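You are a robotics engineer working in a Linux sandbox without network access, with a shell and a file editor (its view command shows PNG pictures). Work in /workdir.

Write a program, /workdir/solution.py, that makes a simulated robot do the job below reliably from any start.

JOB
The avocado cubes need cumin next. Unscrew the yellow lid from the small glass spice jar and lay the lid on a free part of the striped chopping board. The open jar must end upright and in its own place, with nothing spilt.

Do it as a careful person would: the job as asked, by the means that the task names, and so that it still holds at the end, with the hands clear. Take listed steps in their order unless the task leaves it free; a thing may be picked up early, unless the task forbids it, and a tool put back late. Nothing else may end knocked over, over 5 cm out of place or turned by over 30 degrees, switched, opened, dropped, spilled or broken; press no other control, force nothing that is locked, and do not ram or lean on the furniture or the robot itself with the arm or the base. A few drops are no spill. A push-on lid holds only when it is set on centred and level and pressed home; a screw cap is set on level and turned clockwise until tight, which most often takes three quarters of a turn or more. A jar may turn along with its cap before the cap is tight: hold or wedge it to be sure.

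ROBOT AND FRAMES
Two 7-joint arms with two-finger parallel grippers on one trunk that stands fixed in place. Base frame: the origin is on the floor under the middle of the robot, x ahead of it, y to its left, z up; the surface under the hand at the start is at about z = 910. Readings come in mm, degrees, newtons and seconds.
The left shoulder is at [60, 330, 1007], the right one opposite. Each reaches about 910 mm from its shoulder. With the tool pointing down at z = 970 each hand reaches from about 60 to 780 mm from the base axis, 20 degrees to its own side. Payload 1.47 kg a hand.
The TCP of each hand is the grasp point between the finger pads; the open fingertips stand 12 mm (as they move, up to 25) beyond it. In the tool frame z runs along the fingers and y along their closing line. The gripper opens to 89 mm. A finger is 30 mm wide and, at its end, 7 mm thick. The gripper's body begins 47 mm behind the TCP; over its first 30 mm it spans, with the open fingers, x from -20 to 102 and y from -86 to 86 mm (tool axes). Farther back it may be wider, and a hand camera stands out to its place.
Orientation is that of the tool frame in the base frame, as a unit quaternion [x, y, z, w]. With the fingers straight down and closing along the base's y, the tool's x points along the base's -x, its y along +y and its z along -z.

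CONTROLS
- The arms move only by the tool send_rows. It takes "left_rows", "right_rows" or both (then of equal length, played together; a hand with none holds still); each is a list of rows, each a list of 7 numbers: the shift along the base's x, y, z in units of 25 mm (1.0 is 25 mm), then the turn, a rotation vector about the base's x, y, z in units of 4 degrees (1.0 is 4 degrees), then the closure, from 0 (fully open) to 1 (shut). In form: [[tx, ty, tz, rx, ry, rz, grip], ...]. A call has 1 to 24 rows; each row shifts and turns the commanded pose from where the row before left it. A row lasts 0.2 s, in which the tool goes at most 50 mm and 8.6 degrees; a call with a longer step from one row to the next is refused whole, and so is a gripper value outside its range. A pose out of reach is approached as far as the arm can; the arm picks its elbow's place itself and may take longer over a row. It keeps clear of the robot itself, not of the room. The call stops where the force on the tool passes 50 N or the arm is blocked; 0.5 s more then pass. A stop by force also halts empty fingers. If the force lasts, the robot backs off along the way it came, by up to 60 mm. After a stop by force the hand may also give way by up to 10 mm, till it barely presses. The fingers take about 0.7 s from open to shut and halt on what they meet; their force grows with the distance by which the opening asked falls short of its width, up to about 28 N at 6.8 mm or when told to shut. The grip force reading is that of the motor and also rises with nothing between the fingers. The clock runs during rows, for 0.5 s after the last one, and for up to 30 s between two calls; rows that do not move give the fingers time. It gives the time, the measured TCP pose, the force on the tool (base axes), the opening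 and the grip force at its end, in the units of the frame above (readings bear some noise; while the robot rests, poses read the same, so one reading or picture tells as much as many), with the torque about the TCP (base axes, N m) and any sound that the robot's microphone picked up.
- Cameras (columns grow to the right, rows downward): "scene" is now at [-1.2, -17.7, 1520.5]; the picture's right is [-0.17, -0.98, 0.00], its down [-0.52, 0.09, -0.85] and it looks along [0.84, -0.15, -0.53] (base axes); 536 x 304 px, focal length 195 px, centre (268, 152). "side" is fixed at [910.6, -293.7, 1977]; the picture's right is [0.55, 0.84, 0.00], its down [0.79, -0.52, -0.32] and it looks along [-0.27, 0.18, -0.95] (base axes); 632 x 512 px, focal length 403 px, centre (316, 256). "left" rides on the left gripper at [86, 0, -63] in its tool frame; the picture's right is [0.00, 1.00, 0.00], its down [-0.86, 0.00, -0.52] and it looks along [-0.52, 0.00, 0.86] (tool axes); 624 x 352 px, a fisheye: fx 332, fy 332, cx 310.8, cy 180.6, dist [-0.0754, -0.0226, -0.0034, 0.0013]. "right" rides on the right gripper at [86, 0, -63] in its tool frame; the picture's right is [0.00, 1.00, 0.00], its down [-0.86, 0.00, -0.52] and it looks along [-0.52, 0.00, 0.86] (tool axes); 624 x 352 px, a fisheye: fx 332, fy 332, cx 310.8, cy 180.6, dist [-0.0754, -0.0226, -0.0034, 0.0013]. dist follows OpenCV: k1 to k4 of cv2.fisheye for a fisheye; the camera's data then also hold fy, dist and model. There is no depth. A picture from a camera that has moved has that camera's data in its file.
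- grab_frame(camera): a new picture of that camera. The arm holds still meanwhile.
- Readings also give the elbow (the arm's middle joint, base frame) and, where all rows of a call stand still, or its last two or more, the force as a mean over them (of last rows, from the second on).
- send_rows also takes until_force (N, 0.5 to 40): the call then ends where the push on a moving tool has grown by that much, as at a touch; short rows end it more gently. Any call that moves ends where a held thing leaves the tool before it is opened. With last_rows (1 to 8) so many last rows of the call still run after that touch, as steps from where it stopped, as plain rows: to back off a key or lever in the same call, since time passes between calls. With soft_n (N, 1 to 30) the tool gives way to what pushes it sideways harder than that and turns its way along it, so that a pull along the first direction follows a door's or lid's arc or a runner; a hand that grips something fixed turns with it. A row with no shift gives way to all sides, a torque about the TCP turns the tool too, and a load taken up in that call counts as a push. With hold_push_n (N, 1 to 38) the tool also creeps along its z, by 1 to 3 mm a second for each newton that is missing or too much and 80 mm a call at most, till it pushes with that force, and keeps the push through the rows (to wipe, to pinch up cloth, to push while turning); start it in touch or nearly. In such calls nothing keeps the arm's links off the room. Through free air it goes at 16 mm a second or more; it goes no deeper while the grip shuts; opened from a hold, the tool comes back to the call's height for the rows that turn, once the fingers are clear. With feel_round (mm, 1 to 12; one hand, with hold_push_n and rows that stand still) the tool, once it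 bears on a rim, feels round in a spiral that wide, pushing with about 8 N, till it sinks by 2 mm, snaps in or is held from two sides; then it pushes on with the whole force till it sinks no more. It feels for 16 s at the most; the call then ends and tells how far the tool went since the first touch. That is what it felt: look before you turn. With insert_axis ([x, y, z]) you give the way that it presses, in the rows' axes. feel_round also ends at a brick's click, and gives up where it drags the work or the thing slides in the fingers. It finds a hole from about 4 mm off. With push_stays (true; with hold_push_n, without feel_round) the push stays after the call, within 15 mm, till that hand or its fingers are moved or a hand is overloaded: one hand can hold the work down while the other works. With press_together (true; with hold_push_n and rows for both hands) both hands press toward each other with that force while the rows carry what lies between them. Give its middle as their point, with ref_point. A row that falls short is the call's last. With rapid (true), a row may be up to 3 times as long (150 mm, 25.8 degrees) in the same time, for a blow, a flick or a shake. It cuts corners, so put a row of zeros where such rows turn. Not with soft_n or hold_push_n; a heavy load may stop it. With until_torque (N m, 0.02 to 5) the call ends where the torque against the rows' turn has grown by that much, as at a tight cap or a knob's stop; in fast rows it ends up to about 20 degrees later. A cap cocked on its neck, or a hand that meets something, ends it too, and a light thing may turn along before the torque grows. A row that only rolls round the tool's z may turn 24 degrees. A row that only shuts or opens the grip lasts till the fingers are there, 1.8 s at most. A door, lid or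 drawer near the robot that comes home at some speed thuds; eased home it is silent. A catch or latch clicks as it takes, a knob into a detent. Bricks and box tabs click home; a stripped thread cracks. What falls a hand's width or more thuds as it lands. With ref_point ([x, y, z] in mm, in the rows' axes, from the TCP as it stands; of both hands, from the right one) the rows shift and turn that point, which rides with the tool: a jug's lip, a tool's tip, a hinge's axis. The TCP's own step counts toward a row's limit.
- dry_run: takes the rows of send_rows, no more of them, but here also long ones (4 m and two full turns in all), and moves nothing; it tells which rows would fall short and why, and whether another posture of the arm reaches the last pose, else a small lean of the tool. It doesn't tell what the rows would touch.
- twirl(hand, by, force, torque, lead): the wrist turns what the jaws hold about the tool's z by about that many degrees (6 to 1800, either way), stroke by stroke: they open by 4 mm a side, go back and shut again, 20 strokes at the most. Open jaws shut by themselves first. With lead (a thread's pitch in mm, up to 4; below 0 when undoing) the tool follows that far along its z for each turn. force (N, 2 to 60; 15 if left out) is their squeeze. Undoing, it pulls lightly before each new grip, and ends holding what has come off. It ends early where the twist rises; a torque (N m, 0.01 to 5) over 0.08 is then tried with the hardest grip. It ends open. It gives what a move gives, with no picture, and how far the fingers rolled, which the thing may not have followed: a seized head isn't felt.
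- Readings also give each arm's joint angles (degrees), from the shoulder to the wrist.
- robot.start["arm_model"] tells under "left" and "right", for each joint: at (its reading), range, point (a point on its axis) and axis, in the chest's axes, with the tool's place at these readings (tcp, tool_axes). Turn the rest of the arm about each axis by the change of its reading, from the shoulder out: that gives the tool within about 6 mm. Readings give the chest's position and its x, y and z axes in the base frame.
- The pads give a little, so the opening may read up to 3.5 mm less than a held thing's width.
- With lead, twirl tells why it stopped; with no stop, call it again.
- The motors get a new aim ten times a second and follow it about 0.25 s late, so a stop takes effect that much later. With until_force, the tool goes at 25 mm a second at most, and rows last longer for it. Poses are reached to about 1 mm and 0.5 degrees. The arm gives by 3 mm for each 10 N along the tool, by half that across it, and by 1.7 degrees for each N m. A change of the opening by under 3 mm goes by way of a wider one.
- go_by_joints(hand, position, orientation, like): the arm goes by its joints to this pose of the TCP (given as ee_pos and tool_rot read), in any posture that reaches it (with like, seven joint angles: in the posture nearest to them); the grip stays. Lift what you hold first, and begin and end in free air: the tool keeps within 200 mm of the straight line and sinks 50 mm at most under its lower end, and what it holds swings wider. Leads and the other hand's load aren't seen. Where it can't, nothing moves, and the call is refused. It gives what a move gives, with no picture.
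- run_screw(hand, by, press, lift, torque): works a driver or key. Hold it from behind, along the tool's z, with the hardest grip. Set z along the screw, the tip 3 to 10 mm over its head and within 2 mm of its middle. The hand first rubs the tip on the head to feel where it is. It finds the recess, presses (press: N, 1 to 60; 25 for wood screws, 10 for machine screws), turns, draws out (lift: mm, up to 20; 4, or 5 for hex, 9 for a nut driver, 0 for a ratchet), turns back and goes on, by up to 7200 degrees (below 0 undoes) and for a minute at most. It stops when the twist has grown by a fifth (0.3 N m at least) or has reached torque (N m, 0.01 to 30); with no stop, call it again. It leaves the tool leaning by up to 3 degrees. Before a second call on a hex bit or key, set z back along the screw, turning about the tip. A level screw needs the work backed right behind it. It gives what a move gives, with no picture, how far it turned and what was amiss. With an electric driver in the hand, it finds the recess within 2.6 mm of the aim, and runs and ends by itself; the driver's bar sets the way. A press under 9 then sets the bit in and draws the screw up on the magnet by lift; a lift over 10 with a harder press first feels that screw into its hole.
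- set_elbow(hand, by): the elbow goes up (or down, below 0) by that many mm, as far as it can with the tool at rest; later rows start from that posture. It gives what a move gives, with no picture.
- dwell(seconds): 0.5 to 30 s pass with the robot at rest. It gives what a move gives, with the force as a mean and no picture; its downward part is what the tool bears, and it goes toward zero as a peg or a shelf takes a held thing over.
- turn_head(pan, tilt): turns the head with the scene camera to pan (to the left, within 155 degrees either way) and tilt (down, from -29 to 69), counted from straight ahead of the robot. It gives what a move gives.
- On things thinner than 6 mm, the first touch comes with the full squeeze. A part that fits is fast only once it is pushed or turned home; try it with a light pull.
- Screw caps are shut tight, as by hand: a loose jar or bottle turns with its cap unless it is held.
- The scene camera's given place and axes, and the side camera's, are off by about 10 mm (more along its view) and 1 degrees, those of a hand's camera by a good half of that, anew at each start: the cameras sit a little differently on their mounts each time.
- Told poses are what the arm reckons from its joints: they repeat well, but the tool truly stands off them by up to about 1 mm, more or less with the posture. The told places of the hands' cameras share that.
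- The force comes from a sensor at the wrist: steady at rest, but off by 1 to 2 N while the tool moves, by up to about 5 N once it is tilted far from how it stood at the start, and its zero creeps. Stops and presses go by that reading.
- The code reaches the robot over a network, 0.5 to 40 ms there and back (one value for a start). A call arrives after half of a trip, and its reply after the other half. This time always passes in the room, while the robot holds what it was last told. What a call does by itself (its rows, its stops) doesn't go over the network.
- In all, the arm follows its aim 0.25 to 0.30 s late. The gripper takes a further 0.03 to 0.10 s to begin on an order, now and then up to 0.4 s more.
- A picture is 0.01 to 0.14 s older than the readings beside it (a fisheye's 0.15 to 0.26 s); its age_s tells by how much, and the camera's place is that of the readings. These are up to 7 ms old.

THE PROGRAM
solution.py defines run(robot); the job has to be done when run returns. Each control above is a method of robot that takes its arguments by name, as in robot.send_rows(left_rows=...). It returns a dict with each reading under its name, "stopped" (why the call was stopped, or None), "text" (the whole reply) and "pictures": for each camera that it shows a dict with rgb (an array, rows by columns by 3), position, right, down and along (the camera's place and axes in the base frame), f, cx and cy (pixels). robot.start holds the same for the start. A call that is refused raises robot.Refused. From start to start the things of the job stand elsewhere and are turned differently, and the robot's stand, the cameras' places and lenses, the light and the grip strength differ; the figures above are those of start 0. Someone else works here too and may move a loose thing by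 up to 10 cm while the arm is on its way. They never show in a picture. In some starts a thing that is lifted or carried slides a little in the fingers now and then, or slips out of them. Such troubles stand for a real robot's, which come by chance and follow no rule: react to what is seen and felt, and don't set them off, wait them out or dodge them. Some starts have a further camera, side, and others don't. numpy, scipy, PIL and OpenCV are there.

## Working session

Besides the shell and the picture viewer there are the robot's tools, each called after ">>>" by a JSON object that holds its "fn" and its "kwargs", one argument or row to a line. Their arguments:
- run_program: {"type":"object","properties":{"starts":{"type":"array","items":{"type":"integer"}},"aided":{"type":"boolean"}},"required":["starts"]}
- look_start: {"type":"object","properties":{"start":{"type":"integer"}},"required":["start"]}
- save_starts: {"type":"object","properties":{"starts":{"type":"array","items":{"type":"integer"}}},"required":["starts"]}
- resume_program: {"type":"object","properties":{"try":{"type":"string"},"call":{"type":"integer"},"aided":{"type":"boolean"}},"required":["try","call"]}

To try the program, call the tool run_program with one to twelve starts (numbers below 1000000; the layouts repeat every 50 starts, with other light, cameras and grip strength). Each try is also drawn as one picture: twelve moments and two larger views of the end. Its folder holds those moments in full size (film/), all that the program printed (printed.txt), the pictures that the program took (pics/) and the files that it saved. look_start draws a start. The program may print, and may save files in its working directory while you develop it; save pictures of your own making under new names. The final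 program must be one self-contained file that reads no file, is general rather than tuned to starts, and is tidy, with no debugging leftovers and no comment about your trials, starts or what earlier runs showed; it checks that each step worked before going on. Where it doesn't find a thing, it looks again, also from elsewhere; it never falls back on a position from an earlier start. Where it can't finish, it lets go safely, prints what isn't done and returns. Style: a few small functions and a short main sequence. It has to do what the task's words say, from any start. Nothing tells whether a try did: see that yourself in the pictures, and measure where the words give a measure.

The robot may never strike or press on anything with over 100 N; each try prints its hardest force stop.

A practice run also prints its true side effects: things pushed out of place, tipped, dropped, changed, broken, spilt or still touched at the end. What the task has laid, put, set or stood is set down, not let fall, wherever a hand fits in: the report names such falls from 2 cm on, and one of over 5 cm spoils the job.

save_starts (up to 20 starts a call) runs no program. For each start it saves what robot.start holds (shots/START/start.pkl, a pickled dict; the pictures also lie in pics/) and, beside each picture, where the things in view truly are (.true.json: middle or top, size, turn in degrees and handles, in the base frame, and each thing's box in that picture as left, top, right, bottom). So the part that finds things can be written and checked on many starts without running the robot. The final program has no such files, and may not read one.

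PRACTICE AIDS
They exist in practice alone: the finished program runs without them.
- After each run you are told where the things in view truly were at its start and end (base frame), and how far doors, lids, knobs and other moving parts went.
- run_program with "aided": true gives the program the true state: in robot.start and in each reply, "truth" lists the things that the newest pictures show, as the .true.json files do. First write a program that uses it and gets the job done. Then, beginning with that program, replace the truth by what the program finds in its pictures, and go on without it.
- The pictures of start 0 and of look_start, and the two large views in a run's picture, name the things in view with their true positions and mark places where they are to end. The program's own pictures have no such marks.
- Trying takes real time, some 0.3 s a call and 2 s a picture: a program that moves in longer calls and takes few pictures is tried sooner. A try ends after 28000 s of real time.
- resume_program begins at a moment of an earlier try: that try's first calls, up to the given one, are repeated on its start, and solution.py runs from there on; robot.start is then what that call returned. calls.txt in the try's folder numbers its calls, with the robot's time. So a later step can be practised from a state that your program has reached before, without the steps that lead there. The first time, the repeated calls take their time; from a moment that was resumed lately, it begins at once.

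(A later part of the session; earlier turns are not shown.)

View /workdir/v/side0.png

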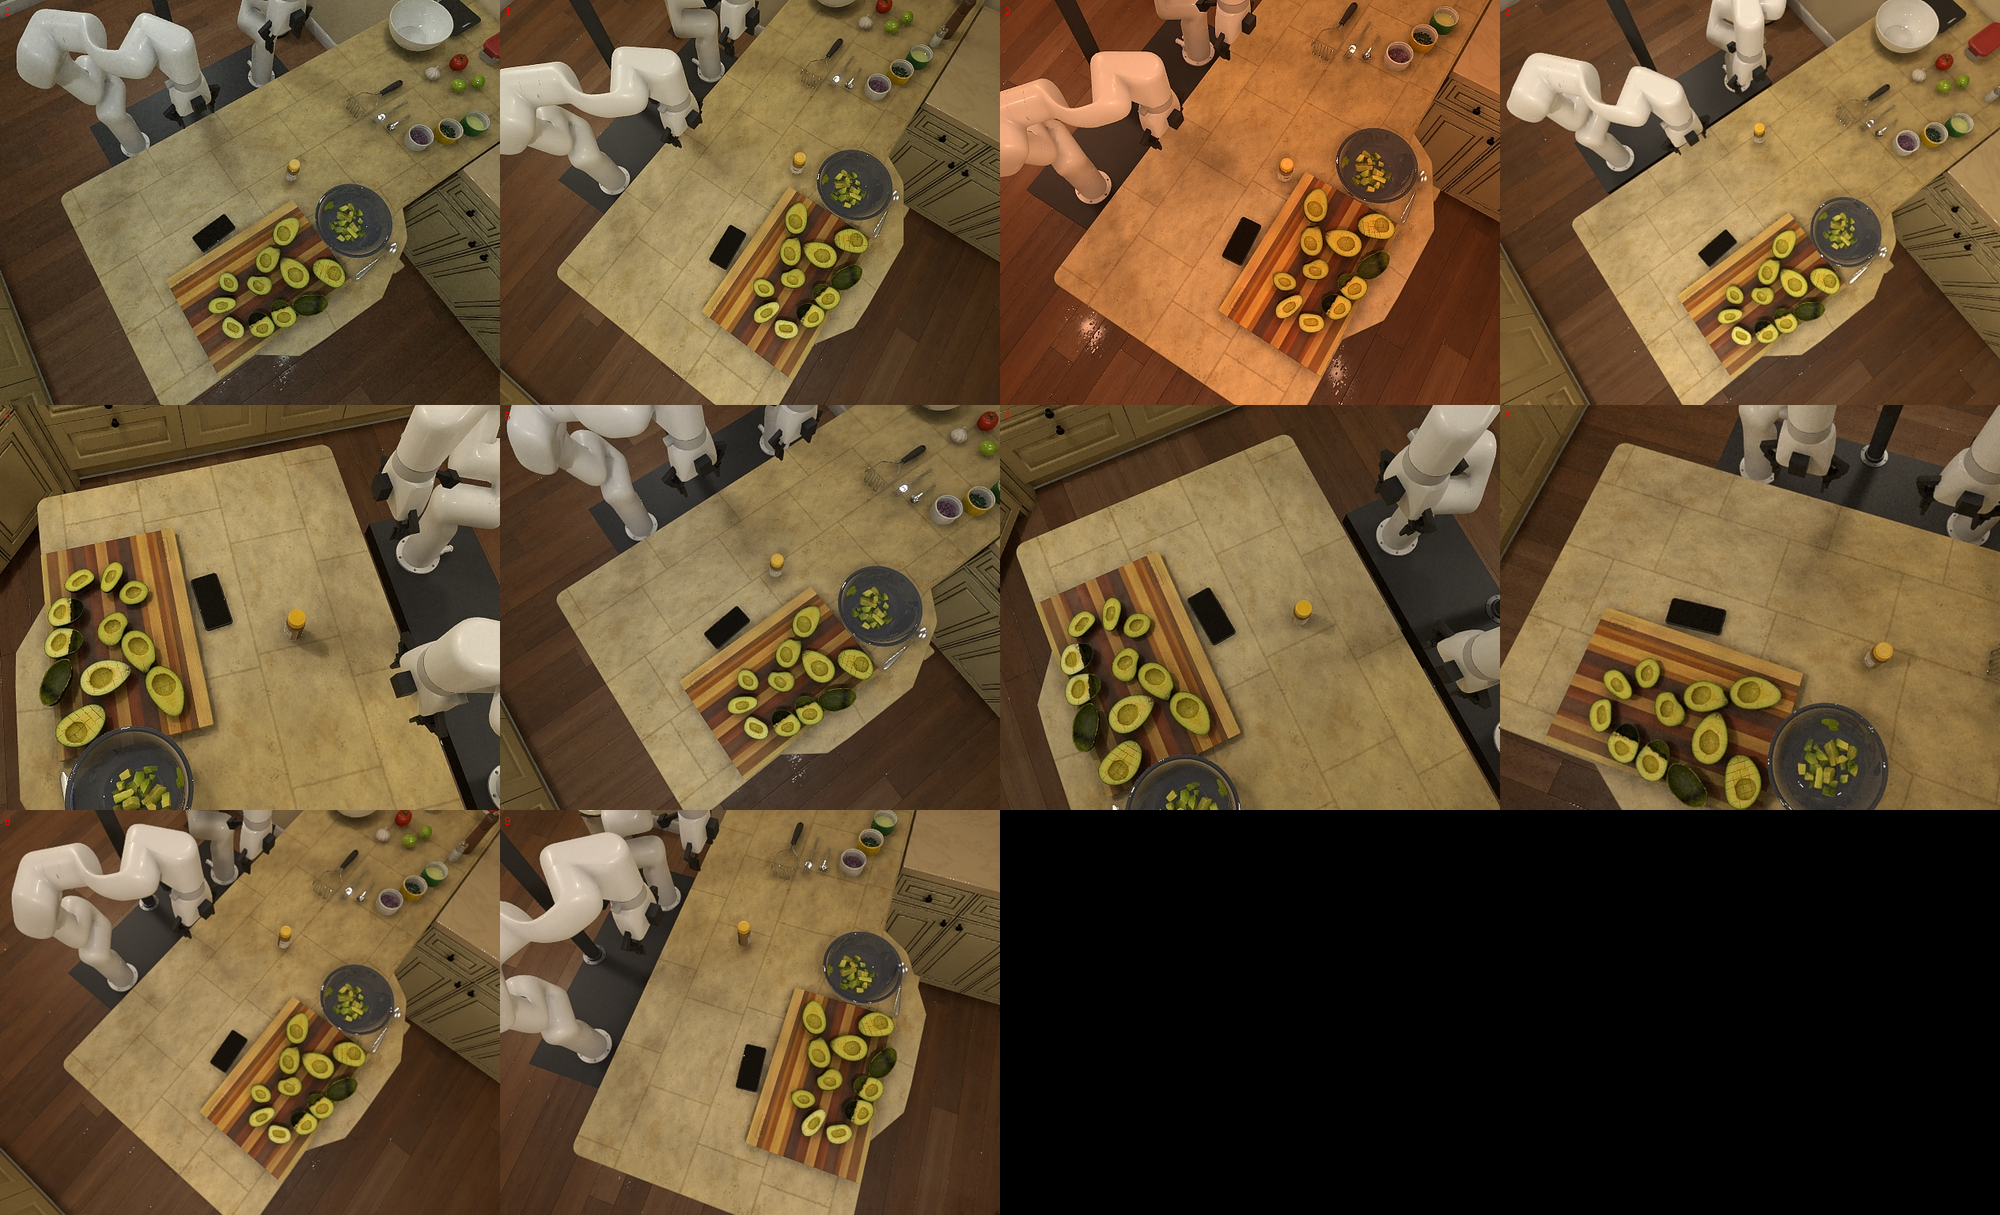

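View /workdir/v/side1.png

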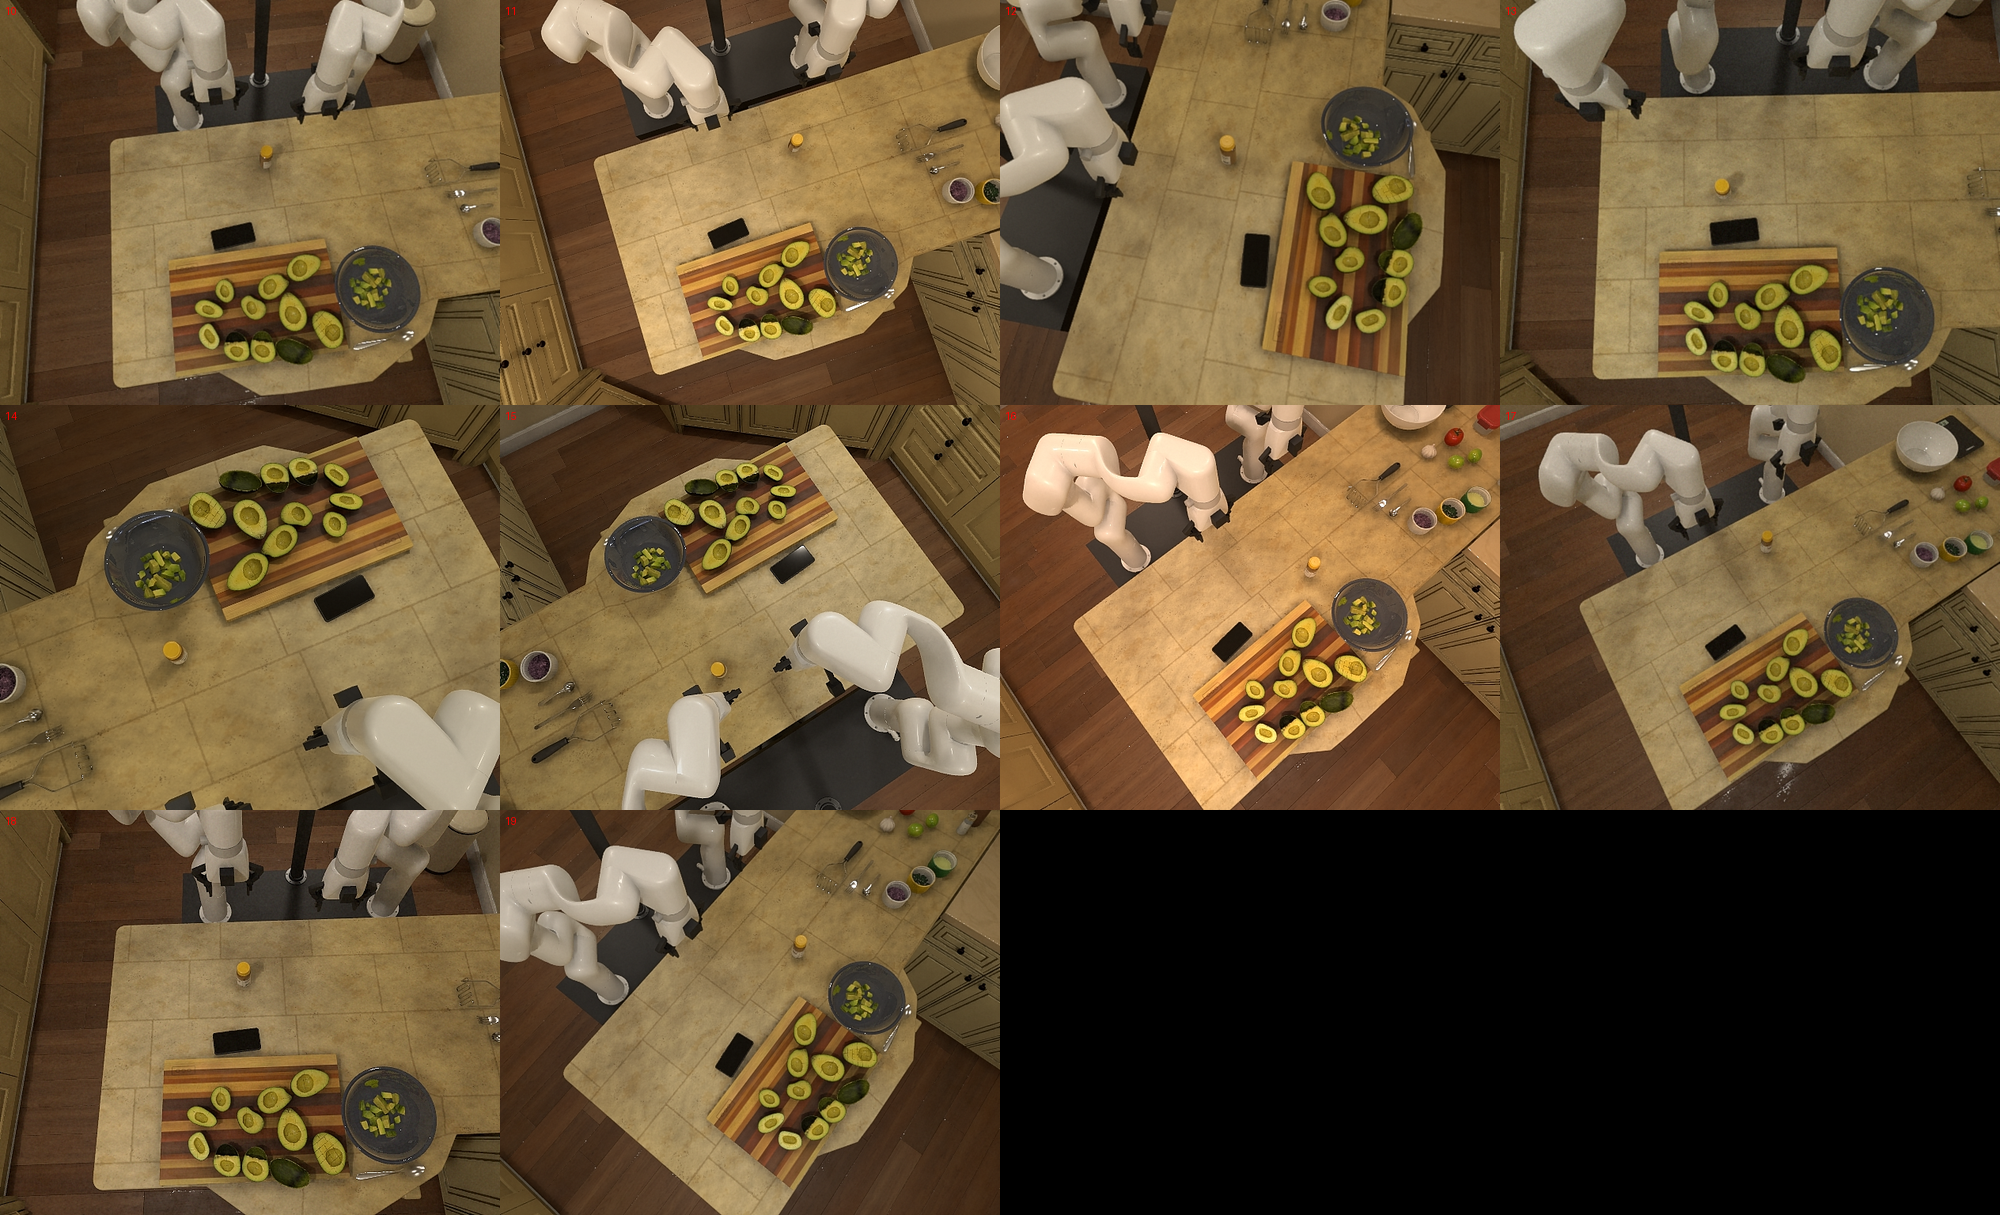

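```bash
cd /workdir; python3 -c "
from PIL import Image,ImageDraw
for cam,w,h in (('scene',536,304),('left',624,352),('right',624,352)):
    W=Image.new('RGB',(3*w,4*h))
    for j in range(12):
        im=Image.open(f'shots/{j}/pics/000_{cam}.png')
        ImageDraw.Draw(im).text((5,5),str(j)+str(im.size),fill='red')
        W.paste(im,((j%3)*w,(j//3)*h))
    W.save(f'v/{cam}.png')
import pickle
for i in range(20):
    s=pickle.load(open(f'shots/{i}/start.pkl','rb'))
    print(i,[(k,v['rgb'].shape[:2],v['f'],v['cx'],v['cy'],v.get('dist')) for k,v in s['pictures'].items()][:3], s['pictures']['scene']['position'])
"
```

```text
0 [('scene', (304, 536), 195.0, 268.0, 152.0, None), ('right', (352, 624), 332.0, 310.8, 180.6, array([-0.0754, -0.0226, -0.0034,  0.0013])), ('left', (352, 624), 332.0, 310.8, 180.6, array([-0.0754, -0.0226, -0.0034,  0.0013]))] [-1.2000e+00 -1.7700e+01  1.5205e+03]
1 [('scene', (304, 536), 191.2, 268.0, 152.0, None), ('right', (352, 624), 332.0, 310.8, 180.6, array([-0.0754, -0.0226, -0.0034,  0.0013])), ('left', (352, 624), 332.0, 310.8, 180.6, array([-0.0754, -0.0226, -0.0034,  0.0013]))] [-3.0000e-01 -5.3000e+00  1.5192e+03]
2 [('scene', (304, 536), 192.3, 268.0, 152.0, None), ('right', (352, 624), 332.0, 310.8, 180.6, array([-0.0754, -0.0226, -0.0034,  0.0013])), ('left', (352, 624), 332.0, 310.8, 180.6, array([-0.0754, -0.0226, -0.0034,  0.0013]))] [ -13.    25.4 1499.2]
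3 [('scene', (304, 536), 202.6, 268.0, 152.0, None), ('right', (352, 624), 332.0, 310.8, 180.6, array([-0.0754, -0.0226, -0.0034,  0.0013])), ('left', (352, 624), 332.0, 310.8, 180.6, array([-0.0754, -0.0226, -0.0034,  0.0013]))] [ -17.6  -13.  1488.7]
4 [('scene', (304, 536), 197.3, 268.0, 152.0, None), ('right', (352, 624), 332.0, 310.8, 180.6, array([-0.0754, -0.0226, -0.0034,  0.0013])), ('left', (352, 624), 332.0, 310.8, 180.6, array([-0.0754, -0.0226, -0.0034,  0.0013]))] [ -22.2  -41.4 1495.2]
5 [('scene', (304, 536), 193.0, 268.0, 152.0, None), ('right', (352, 624), 332.0, 310.8, 180.6, array([-0.0754, -0.0226, -0.0034,  0.0013])), ('left', (352, 624), 332.0, 310.8, 180.6, array([-0.0754, -0.0226, -0.0034,  0.0013]))] [  -7.4   -6.4 1503.3]
6 [('scene', (304, 536), 239.1, 268.0, 152.0, None), ('right', (352, 624), 332.0, 310.8, 180.6, array([-0.0754, -0.0226, -0.0034,  0.0013])), ('left', (352, 624), 332.0, 310.8, 180.6, array([-0.0754, -0.0226, -0.0034,  0.0013]))] [ -15.9  -37.  1501.3]
7 [('scene', (304, 536), 230.3, 268.0, 152.0, None), ('right', (352, 624), 332.0, 310.8, 180.6, array([-0.0754, -0.0226, -0.0034,  0.0013])), ('left', (352, 624), 332.0, 310.8, 180.6, array([-0.0754, -0.0226, -0.0034,  0.0013]))] [  -6.4  -12.5 1506.3]
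8 [('scene', (304, 536), 220.9, 268.0, 152.0, None), ('right', (352, 624), 332.0, 310.8, 180.6, array([-0.0754, -0.0226, -0.0034,  0.0013])), ('left', (352, 624), 332.0, 310.8, 180.6, array([-0.0754, -0.0226, -0.0034,  0.0013]))] [ -17.7  -19.8 1490.3]
9 [('scene', (304, 536), 213.5, 268.0, 152.0, None), ('right', (352, 624), 332.0, 310.8, 180.6, array([-0.0754, -0.0226, -0.0034,  0.0013])), ('left', (352, 624), 332.0, 310.8, 180.6, array([-0.0754, -0.0226, -0.0034,  0.0013]))] [  -6.1  -24.9 1511.9]
10 [('scene', (304, 536), 203.3, 268.0, 152.0, None), ('right', (352, 624), 332.0, 310.8, 180.6, array([-0.0754, -0.0226, -0.0034,  0.0013])), ('left', (352, 624), 332.0, 310.8, 180.6, array([-0.0754, -0.0226, -0.0034,  0.0013]))] [  -8.7  -19.9 1504.3]
11 [('scene', (304, 536), 235.7, 268.0, 152.0, None), ('right', (352, 624), 332.0, 310.8, 180.6, array([-0.0754, -0.0226, -0.0034,  0.0013])), ('left', (352, 624), 332.0, 310.8, 180.6, array([-0.0754, -0.0226, -0.0034,  0.0013]))] [ -23.1   37.4 1488.8]
12 [('scene', (304, 536), 228.5, 268.0, 152.0, None), ('right', (352, 624), 332.0, 310.8, 180.6, array([-0.0754, -0.0226, -0.0034,  0.0013])), ('left', (352, 624), 332.0, 310.8, 180.6, array([-0.0754, -0.0226, -0.0034,  0.0013]))] [  -4.7   21.5 1513.2]
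13 [('scene', (304, 536), 223.2, 268.0, 152.0, None), ('right', (352, 624), 332.0, 310.8, 180.6, array([-0.0754, -0.0226, -0.0034,  0.0013])), ('left', (352, 624), 332.0, 310.8, 180.6, array([-0.0754, -0.0226, -0.0034,  0.0013]))] [ -12.2  -46.3 1516.8]
14 [('scene', (304, 536), 240.1, 268.0, 152.0, None), ('right', (352, 624), 332.0, 310.8, 180.6, array([-0.0754, -0.0226, -0.0034,  0.0013])), ('left', (352, 624), 332.0, 310.8, 180.6, array([-0.0754, -0.0226, -0.0034,  0.0013]))] [  -2.1   14.5 1516.6]
15 [('scene', (304, 536), 246.0, 268.0, 152.0, None), ('right', (352, 624), 332.0, 310.8, 180.6, array([-0.0754, -0.0226, -0.0034,  0.0013])), ('left', (352, 624), 332.0, 310.8, 180.6, array([-0.0754, -0.0226, -0.0034,  0.0013]))] [ -13.9   -3.9 1492.7]
16 [('scene', (304, 536), 252.7, 268.0, 152.0, None), ('right', (352, 624), 332.0, 310.8, 180.6, array([-0.0754, -0.0226, -0.0034,  0.0013])), ('left', (352, 624), 332.0, 310.8, 180.6, array([-0.0754, -0.0226, -0.0034,  0.0013]))] [ -12.3   29.  1502.2]
17 [('scene', (304, 536), 223.6, 268.0, 152.0, None), ('right', (352, 624), 332.0, 310.8, 180.6, array([-0.0754, -0.0226, -0.0034,  0.0013])), ('left', (352, 624), 332.0, 310.8, 180.6, array([-0.0754, -0.0226, -0.0034,  0.0013]))] [ -12.1  -32.8 1504.8]
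18 [('scene', (304, 536), 244.2, 268.0, 152.0, None), ('right', (352, 624), 332.0, 310.8, 180.6, array([-0.0754, -0.0226, -0.0034,  0.0013])), ('left', (352, 624), 332.0, 310.8, 180.6, array([-0.0754, -0.0226, -0.0034,  0.0013]))] [ -12.7  -45.  1514.3]
19 [('scene', (304, 536), 216.9, 268.0, 152.0, None), ('right', (352, 624), 332.0, 310.8, 180.6, array([-0.0754, -0.0226, -0.0034,  0.0013])), ('left', (352, 624), 332.0, 310.8, 180.6, array([-0.0754, -0.0226, -0.0034,  0.0013]))] [  -2.5    2.1 1513.1]
```

View /workdir/v/scene.png

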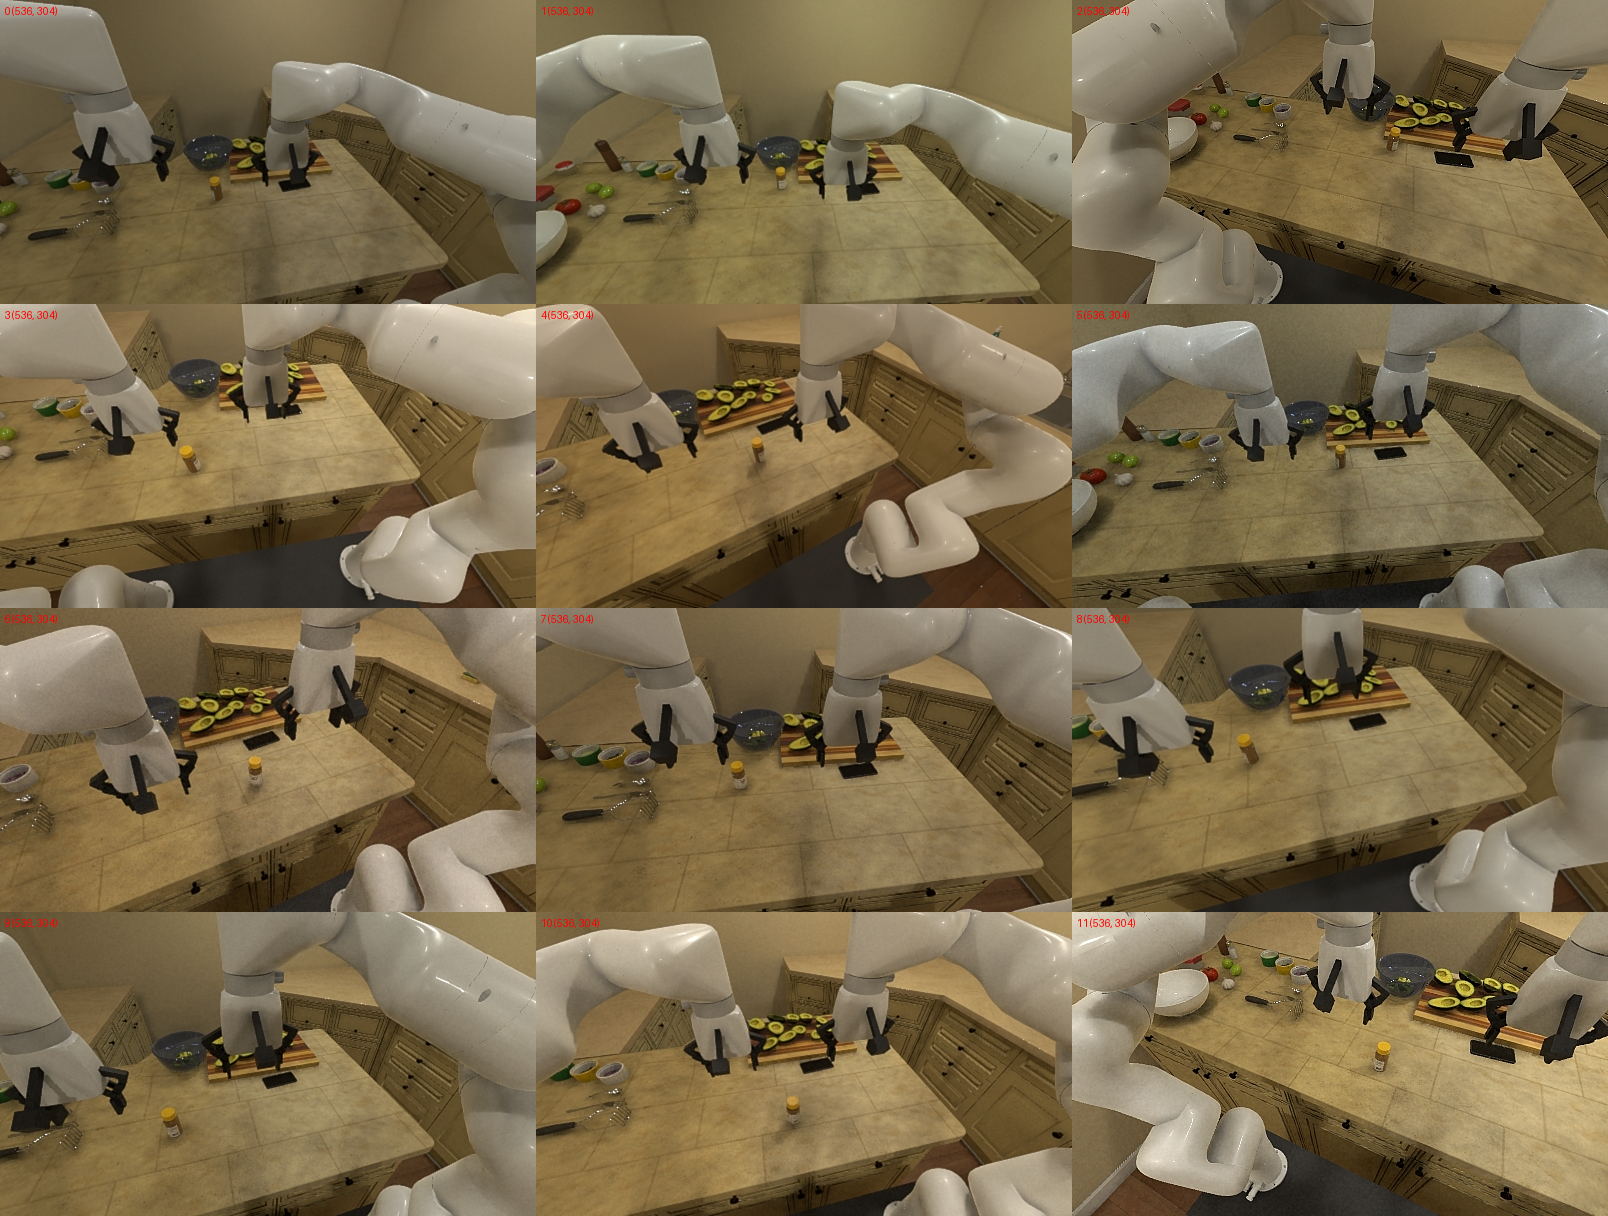

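View /workdir/v/left.png

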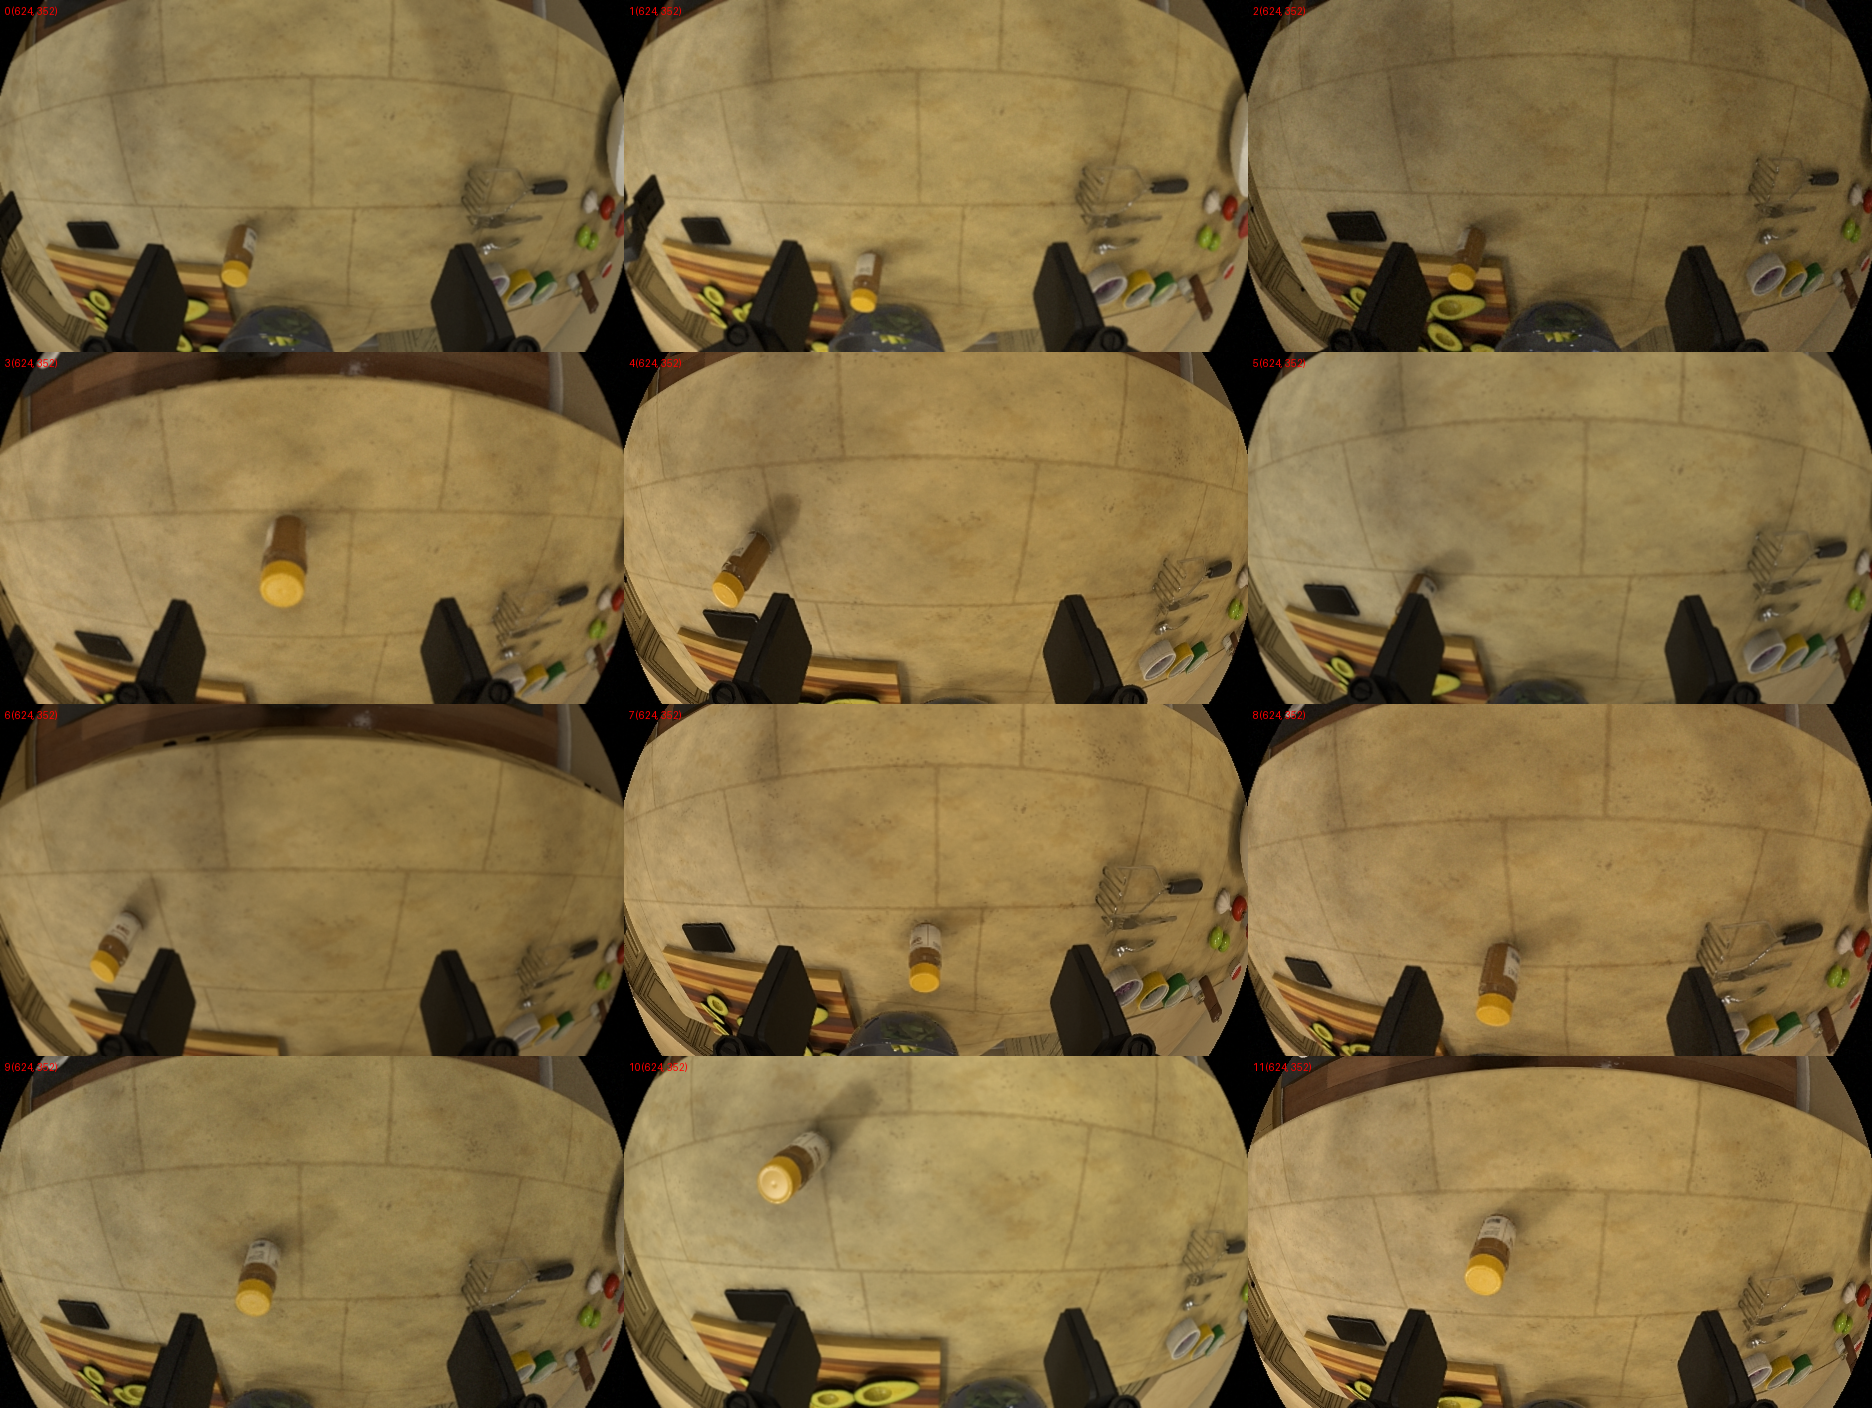

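```bash
cd /workdir; mkdir -p dev; cat > dev/base.py <<'EOF'
import numpy as np
from scipy.spatial.transform import Rotation as Rot

UP = np.array([0.0, 0.0, 1.0])

def tool_axes(heading, pitch, roll=0.0):
    """fingers point along heading, pitch degrees below level, camera on top/behind"""
    h, p = np.radians([heading, pitch])
    z = np.array([np.cos(h) * np.cos(p), np.sin(h) * np.cos(p), -np.sin(p)])
    y = np.array([np.sin(h), -np.cos(h), 0.0])
    return np.column_stack([np.cross(y, z), y, z]) @ Rot.from_euler("z", roll, degrees=True).as_matrix()

class Bot:
    def __init__(s, robot):
        s.r = robot; s.now = robot.start; s.grip = {"left": 0.0, "right": 0.0}
    def call(s, name, **kw):
        s.now = getattr(s.r, name)(**kw); return s.now
    def pose(s, h):
        return np.array(s.now[h + "_ee_pos"], float), Rot.from_quat(s.now[h + "_tool_rot"]).as_matrix()
    def move(s, h, p=None, R=None, grip=None, step=40, turn=8, **kw):
        p0, R0 = s.pose(h)
        p = p0 if p is None else np.asarray(p, float); R = R0 if R is None else R
        if grip is not None: s.grip[h] = grip
        rv = Rot.from_matrix(R @ R0.T).as_rotvec(degrees=True)
        n = int(max(1, np.ceil(np.linalg.norm(p - p0) / step), np.ceil(np.linalg.norm(rv) / turn)))
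        row = [*((p - p0) / n / 25), *(rv / n / 4), s.grip[h]]
        while n > 0:
            s.call("send_rows", **{h + "_rows": [row] * min(n, 24)}, **kw); n -= 24
            if s.now["stopped"]: break
        return s.now
    def go(s, h, p, R, like=None):
        kw = {} if like is None else {"like": [float(a) for a in like]}
        return s.call("go_by_joints", hand=h, position=[float(a) for a in p], orientation=Rot.from_matrix(R).as_quat().tolist(), **kw)
EOF
cat dev/base.py > solution.py; cat >> solution.py <<'EOF'

def run(robot):
    b = Bot(robot)
    print(robot.start.keys())
    # right hand stays vertical at a known place; left camera looks at it from the side
    r = b.move("right", [420, -120, 1150]); print(r["text"]); print(r.keys(), r["pictures"].keys())
    R = tool_axes(-90, -20)
    try:
        r = b.go("left", [420, 90, 1190], R); print(r["text"])
    except robot.Refused as e:
        print("refused", e)
    r = robot.grab_frame(camera="left"); print(r.keys(), r["text"])
    b.move("right", grip=0.56); print(b.now["text"])
    robot.grab_frame(camera="left")
    R0 = b.pose("right")[1]
    b.move("right", R=Rot.from_euler("z", -90, degrees=True).as_matrix() @ R0); print(b.now["text"])
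    robot.grab_frame(camera="left")
    b.move("right", grip=0.0); print(b.now["text"])
    robot.grab_frame(camera="left")
    b.move("right", grip=1.0); print(b.now["text"])
    robot.grab_frame(camera="left")
    robot.grab_frame(camera="right")
    robot.grab_frame(camera="scene")
EOF
```

```text
(no output)
```

>>> {"fn": "run_program", "kwargs": {
  "starts": [0],
  "aided": true
}}

```text
start 0: the program ran to its end; ended at 8 s after 13 calls; force stops 0; side effects: none; picture: runs/002_start0/film.png
truly, at the start (base frame, mm): jar of cumin middle [600.0, 90.0, 960.0], turned 116.0 degrees; chopping board top [847.0, -235.0, 935.0], turned -90.0 degrees; lid middle [600.0, 90.0, 1004.0], turned 116.0 degrees; black phone middle [628.0, -254.0, 914.0], turned -85.0 degrees; scored avocado cube middle [742.0, -59.0, 953.0], turned 103.0 degrees; scored avocado cube middle [747.0, -80.0, 956.0], turned 103.0 degrees
truly, at the end (base frame, mm): jar of cumin middle [600.0, 90.0, 960.0], turned 116.0 degrees; chopping board top [847.0, -235.0, 935.0], turned -90.0 degrees; lid middle [600.0, 90.0, 1004.0], turned 116.0 degrees; black phone middle [628.0, -254.0, 914.0], turned -85.0 degrees; scored avocado cube middle [742.0, -59.0, 953.0], turned 103.0 degrees; scored avocado cube middle [747.0, -80.0, 956.0], turned 103.0 degrees; scored avocado cube middle [744.0, -36.0, 951.0], turned 103.0 degrees; scored avocado cube middle [761.0, -98.0, 960.0], turned 103.0 degrees; scored avocado cube middle [755.0, -10.0, 950.0], turned 103.0 degrees; scored avocado cube middle [765.0, -56.0, 950.0], turned 103.0 degrees; scored avocado cube middle [770.0, -79.0, 952.0], turned 103.0 degrees; big avocado half middle [764.0, -53.0, 955.0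], turned 103.0 degrees; scored avocado cube middle [789.0, -94.0, 960.0], turned 103.0 degrees; scored avocado cube middle [775.0, -30.0, 950.0], turned 103.0 degrees; scored avocado cube middle [793.0, -74.0, 955.0], turned 103.0 degrees; scored avocado cube middle [788.0, -53.0, 953.0], turned 103.0 degrees
.0, 0.001, -0.001]
left_contact_force: [0.0, 0.1, 0.1]
left_torque: [-0.02, 0.01, 0.0]
left_gripper_width: 88.8
left_finger_force: 0.0
left_joint angles: [76.6, -25.6, -30.6, 86.2, -14.1, 115.6, -137.7]
left_elbow: [66.1, 420.0, 1291.1]
right_ee_pos: [420.2, -120.3, 1150.4]
right_tool_rot: [0.707, 0.707, -0.001, -0.001]
right_contact_force: [-0.2, 0.0, 0.1]
right_torque: [0.01, -0.03, 0.0]
right_gripper_width: 39.2
right_finger_force: 0.1
right_joint angles: [49.6, -10.2, -16.9, 97.2, -2.9, 92.7, -57.2]
right_elbow: [69.9, -341.8, 1304.1]
right joints allow a turn about the tool's z of: [230.0, -120.0]
chest position: [0.1, 0.1, 1007.0]
chest axes: [[1.0, 0.0, 0.0], [0.0, 1.0, 0.0], [0.0, 0.0, 1.0]]
head pan, tilt: [-9.9, 32.0]
t: 6.5
left_ee_pos: [339.1, 196.0, 1259.3]
left_tool_rot: [0.001, 1.0, 0.001, -0.001]
left_contact_force: [0.0, 0.3, 0.0]
left_mean force: [-0.04, 0.3, 0.02]
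left_torque: [-0.05, 0.0, 0.0]
left_gripper_width: 88.8
left_finger_force: 0.0
left_joint angles: [76.6, -25.6, -30.6, 86.2, -14.1, 115.6, -137.7]
left_elbow: [66.1, 420.0, 1291.1]
right_ee_pos: [420.3, -120.4, 1150.4]
right_tool_rot: [0.707, 0.707, -0.001, -0.001]
right_contact_force: [-0.5, 0.0, -0.1]
right_mean force: [-0.38, -0.19, 0.22]
right_torque: [0.0, -0.07, 0.0]
right_gripper_width: 88.4
right_finger_force: 0.1
right_joint angles: [49.6, -10.2, -16.9, 97.2, -2.9, 92.7, -57.2]
right_elbow: [69.9, -341.8, 1304.1]
right joints allow a turn about the tool's z of: [230.0, -120.0]
chest position: [0.1, 0.1, 1007.0]
chest axes: [[1.0, 0.0, 0.0], [0.0, 1.0, 0.0], [0.0, 0.0, 1.0]]
head pan, tilt: [-9.9, 32.0]
t: 8.2
left_ee_pos: [339.1, 196.0, 1259.3]
left_tool_rot: [0.001, 1.0, 0.001, -0.001]
left_contact_force: [0.0, 0.3, 0.1]
left_mean force: [-0.04, 0.3, 0.12]
left_torque: [-0.05, -0.01, 0.01]
left_gripper_width: 88.8
left_finger_force: 0.0
left_joint angles: [76.6, -25.6, -30.6, 86.2, -14.1, 115.6, -137.7]
left_elbow: [66.1, 420.0, 1291.1]
right_ee_pos: [420.3, -120.3, 1150.4]
right_tool_rot: [0.707, 0.707, -0.001, -0.001]
right_contact_force: [-0.9, -0.2, 0.1]
right_mean force: [-0.56, -0.17, 0.14]
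right_torque: [0.02, -0.13, 0.0]
right_gripper_width: 0.0
right_finger_force: 22.6
right_joint angles: [49.6, -10.2, -16.9, 97.2, -2.9, 92.7, -57.2]
right_elbow: [69.9, -341.8, 1304.1]
right joints allow a turn about the tool's z of: [230.0, -120.0]
chest position: [0.1, 0.1, 1007.0]
chest axes: [[1.0, 0.0, 0.0], [0.0, 1.0, 0.0], [0.0, 0.0, 1.0]]
head pan, tilt: [-9.9, 32.0]
```

```bash
cd /workdir; ls runs/002_start0 runs/002_start0/*/; cat runs/002_start0/calls.txt | cut -c1-200; head -60 runs/002_start0/printed.txt | cut -c1-400
```

```text
runs/002_start0:
calls.txt
film
film.png
pics
printed.txt
solution.py

runs/002_start0/film/:
00_0s.png
01_0s.png
02_5s.png
03_5s.png
04_5s.png
05_5s.png
06_8s.png
07_8s.png
08_8s.png
09_8s.png
10_8s.png
11_8s.png

runs/002_start0/pics/:
000_left.json
000_left.png
000_right.json
000_right.png
000_scene.json
000_scene.png
000_side.json
000_side.png
003_left.json
003_left.png
005_left.json
005_left.png
008_left.json
008_left.png
010_left.json
010_left.png
012_left.json
012_left.png
013_right.json
013_right.png
014_scene.json
014_scene.png
1 1.0 s send_rows
2 1.1 s grab_frame
3 2.3 s send_rows
4 2.3 s grab_frame
5 5.3 s send_rows
6 5.3 s grab_frame
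7 6.5 s send_rows
8 6.6 s grab_frame
9 8.2 s send_rows
10 8.2 s grab_frame
11 8.2 s grab_frame
12 8.3 s grab_frame
dict_keys(['stopped', 'text', 't', 'left_ee_pos', 'left_tool_rot', 'left_contact_force', 'left_torque', 'left_gripper_width', 'left_finger_force', 'left_joint angles', 'left_elbow', 'right_ee_pos', 'right_tool_rot', 'right_contact_force', 'right_torque', 'right_gripper_width', 'right_finger_force', 'right_joint angles', 'right_elbow', 'chest position', 'chest axes', 'head pan, tilt', 'truth', 'pic
t: 1.0
left_ee_pos: [339.1, 195.9, 1259.3]
left_tool_rot: [0.001, 1.0, 0.001, 0.0]
left_contact_force: [0.0, 0.0, -0.4]
left_torque: [0.0, 0.0, 0.0]
left_gripper_width: 88.8
left_finger_force: 0.0
left_joint angles: [76.6, -25.6, -30.6, 86.2, -14.1, 115.6, -137.7]
left_elbow: [66.1, 420.0, 1291.1]
right_ee_pos: [420.3, -119.9, 1150.3]
right_tool_rot: [0.0, 1.0, 0.0, -0.002]
right_contact_force: [-0.3, 0.3, 0.7]
right_torque: [-0.05, -0.05, 0.0]
right_gripper_width: 88.8
right_finger_force: 0.1
right_joint angles: [59.8, -10.8, -25.6, 97.0, -4.6, 92.9, -145.6]
right_elbow: [74.9, -349.0, 1304.0]
right joints allow a turn about the tool's z of: [320.0, -30.0]
chest position: [0.1, 0.1, 1007.0]
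chest axes: [[1.0, 0.0, 0.0], [0.0, 1.0, 0.0], [0.0, 0.0, 1.0]]
head pan, tilt: [-9.9, 32.0]
dict_keys(['stopped', 'text', 't', 'left_ee_pos', 'left_tool_rot', 'left_contact_force', 'left_torque', 'left_gripper_width', 'left_finger_force', 'left_joint angles', 'left_elbow', 'right_ee_pos', 'right_tool_rot', 'right_contact_force', 'right_torque', 'right_gripper_width', 'right_finger_force', 'right_joint angles', 'right_elbow', "right joints allow a turn about the tool's z of", 'chest posit
refused it found no way there; nothing moved
dict_keys(['stopped', 'text', 'taken', 'truth', 'pictures']) taken
t: 2.3
left_ee_pos: [339.1, 196.0, 1259.3]
left_tool_rot: [0.001, 1.0, 0.001, -0.001]
left_contact_force: [0.2, 0.0, -0.1]
left_mean force: [-0.03, 0.14, -0.17]
left_torque: [-0.01, 0.03, 0.0]
left_gripper_width: 88.8
left_finger_force: 0.0
left_joint angles: [76.6, -25.6, -30.6, 86.2, -14.1, 115.6, -137.7]
left_elbow: [66.1, 420.0, 1291.1]
right_ee_pos: [419.9, -120.1, 1150.2]
right_tool_rot: [0.0, 1.0, 0.0, -0.001]
right_contact_force: [-0.4, 0.0, 0.2]
right_mean force: [-0.32, -0.11, 0.21]
right_torque: [0.0, -0.07, 0.0]
right_gripper_width: 39.2
right_finger_force: 0.0
right_joint angles: [59.8, -11.0, -25.5, 97.2, -4.6, 92.8, -145.6]
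right_elbow: [74.9, -349.0, 1304.0]
right joints allow a turn about the tool's z of: [320.0, -30.0]
chest position: [0.1, 0.1, 1007.0]
chest axes: [[1.0, 0.0, 0.0], [0.0, 1.0, 0.0], [0.0, 0.0, 1.0]]
head pan, tilt: [-9.9, 32.0]
t: 5.3
left_ee_pos: [339.1, 196.0, 1259.3]
left_tool_rot: [0.001, 1.0, 0.001, -0.001]
left_contact_force: [0.0, 0.1, 0.1]
left_torque: [-0.02, 0.01, 0.0]
left_gripper_width: 88.8
left_finger_force: 0.0
left_joint angles: [76.6, -25.6, -30.6, 86.2, -14.1, 115.6, -137.7]
left_elbow: [66.1, 420.0, 1291.1]
right_ee_pos: [420.2, -120.3, 1150.4]
right_tool_rot: [0.707, 0.707, -0.001, -0.001]
right_contact_force: [-0.2, 0.0, 0.1]
```

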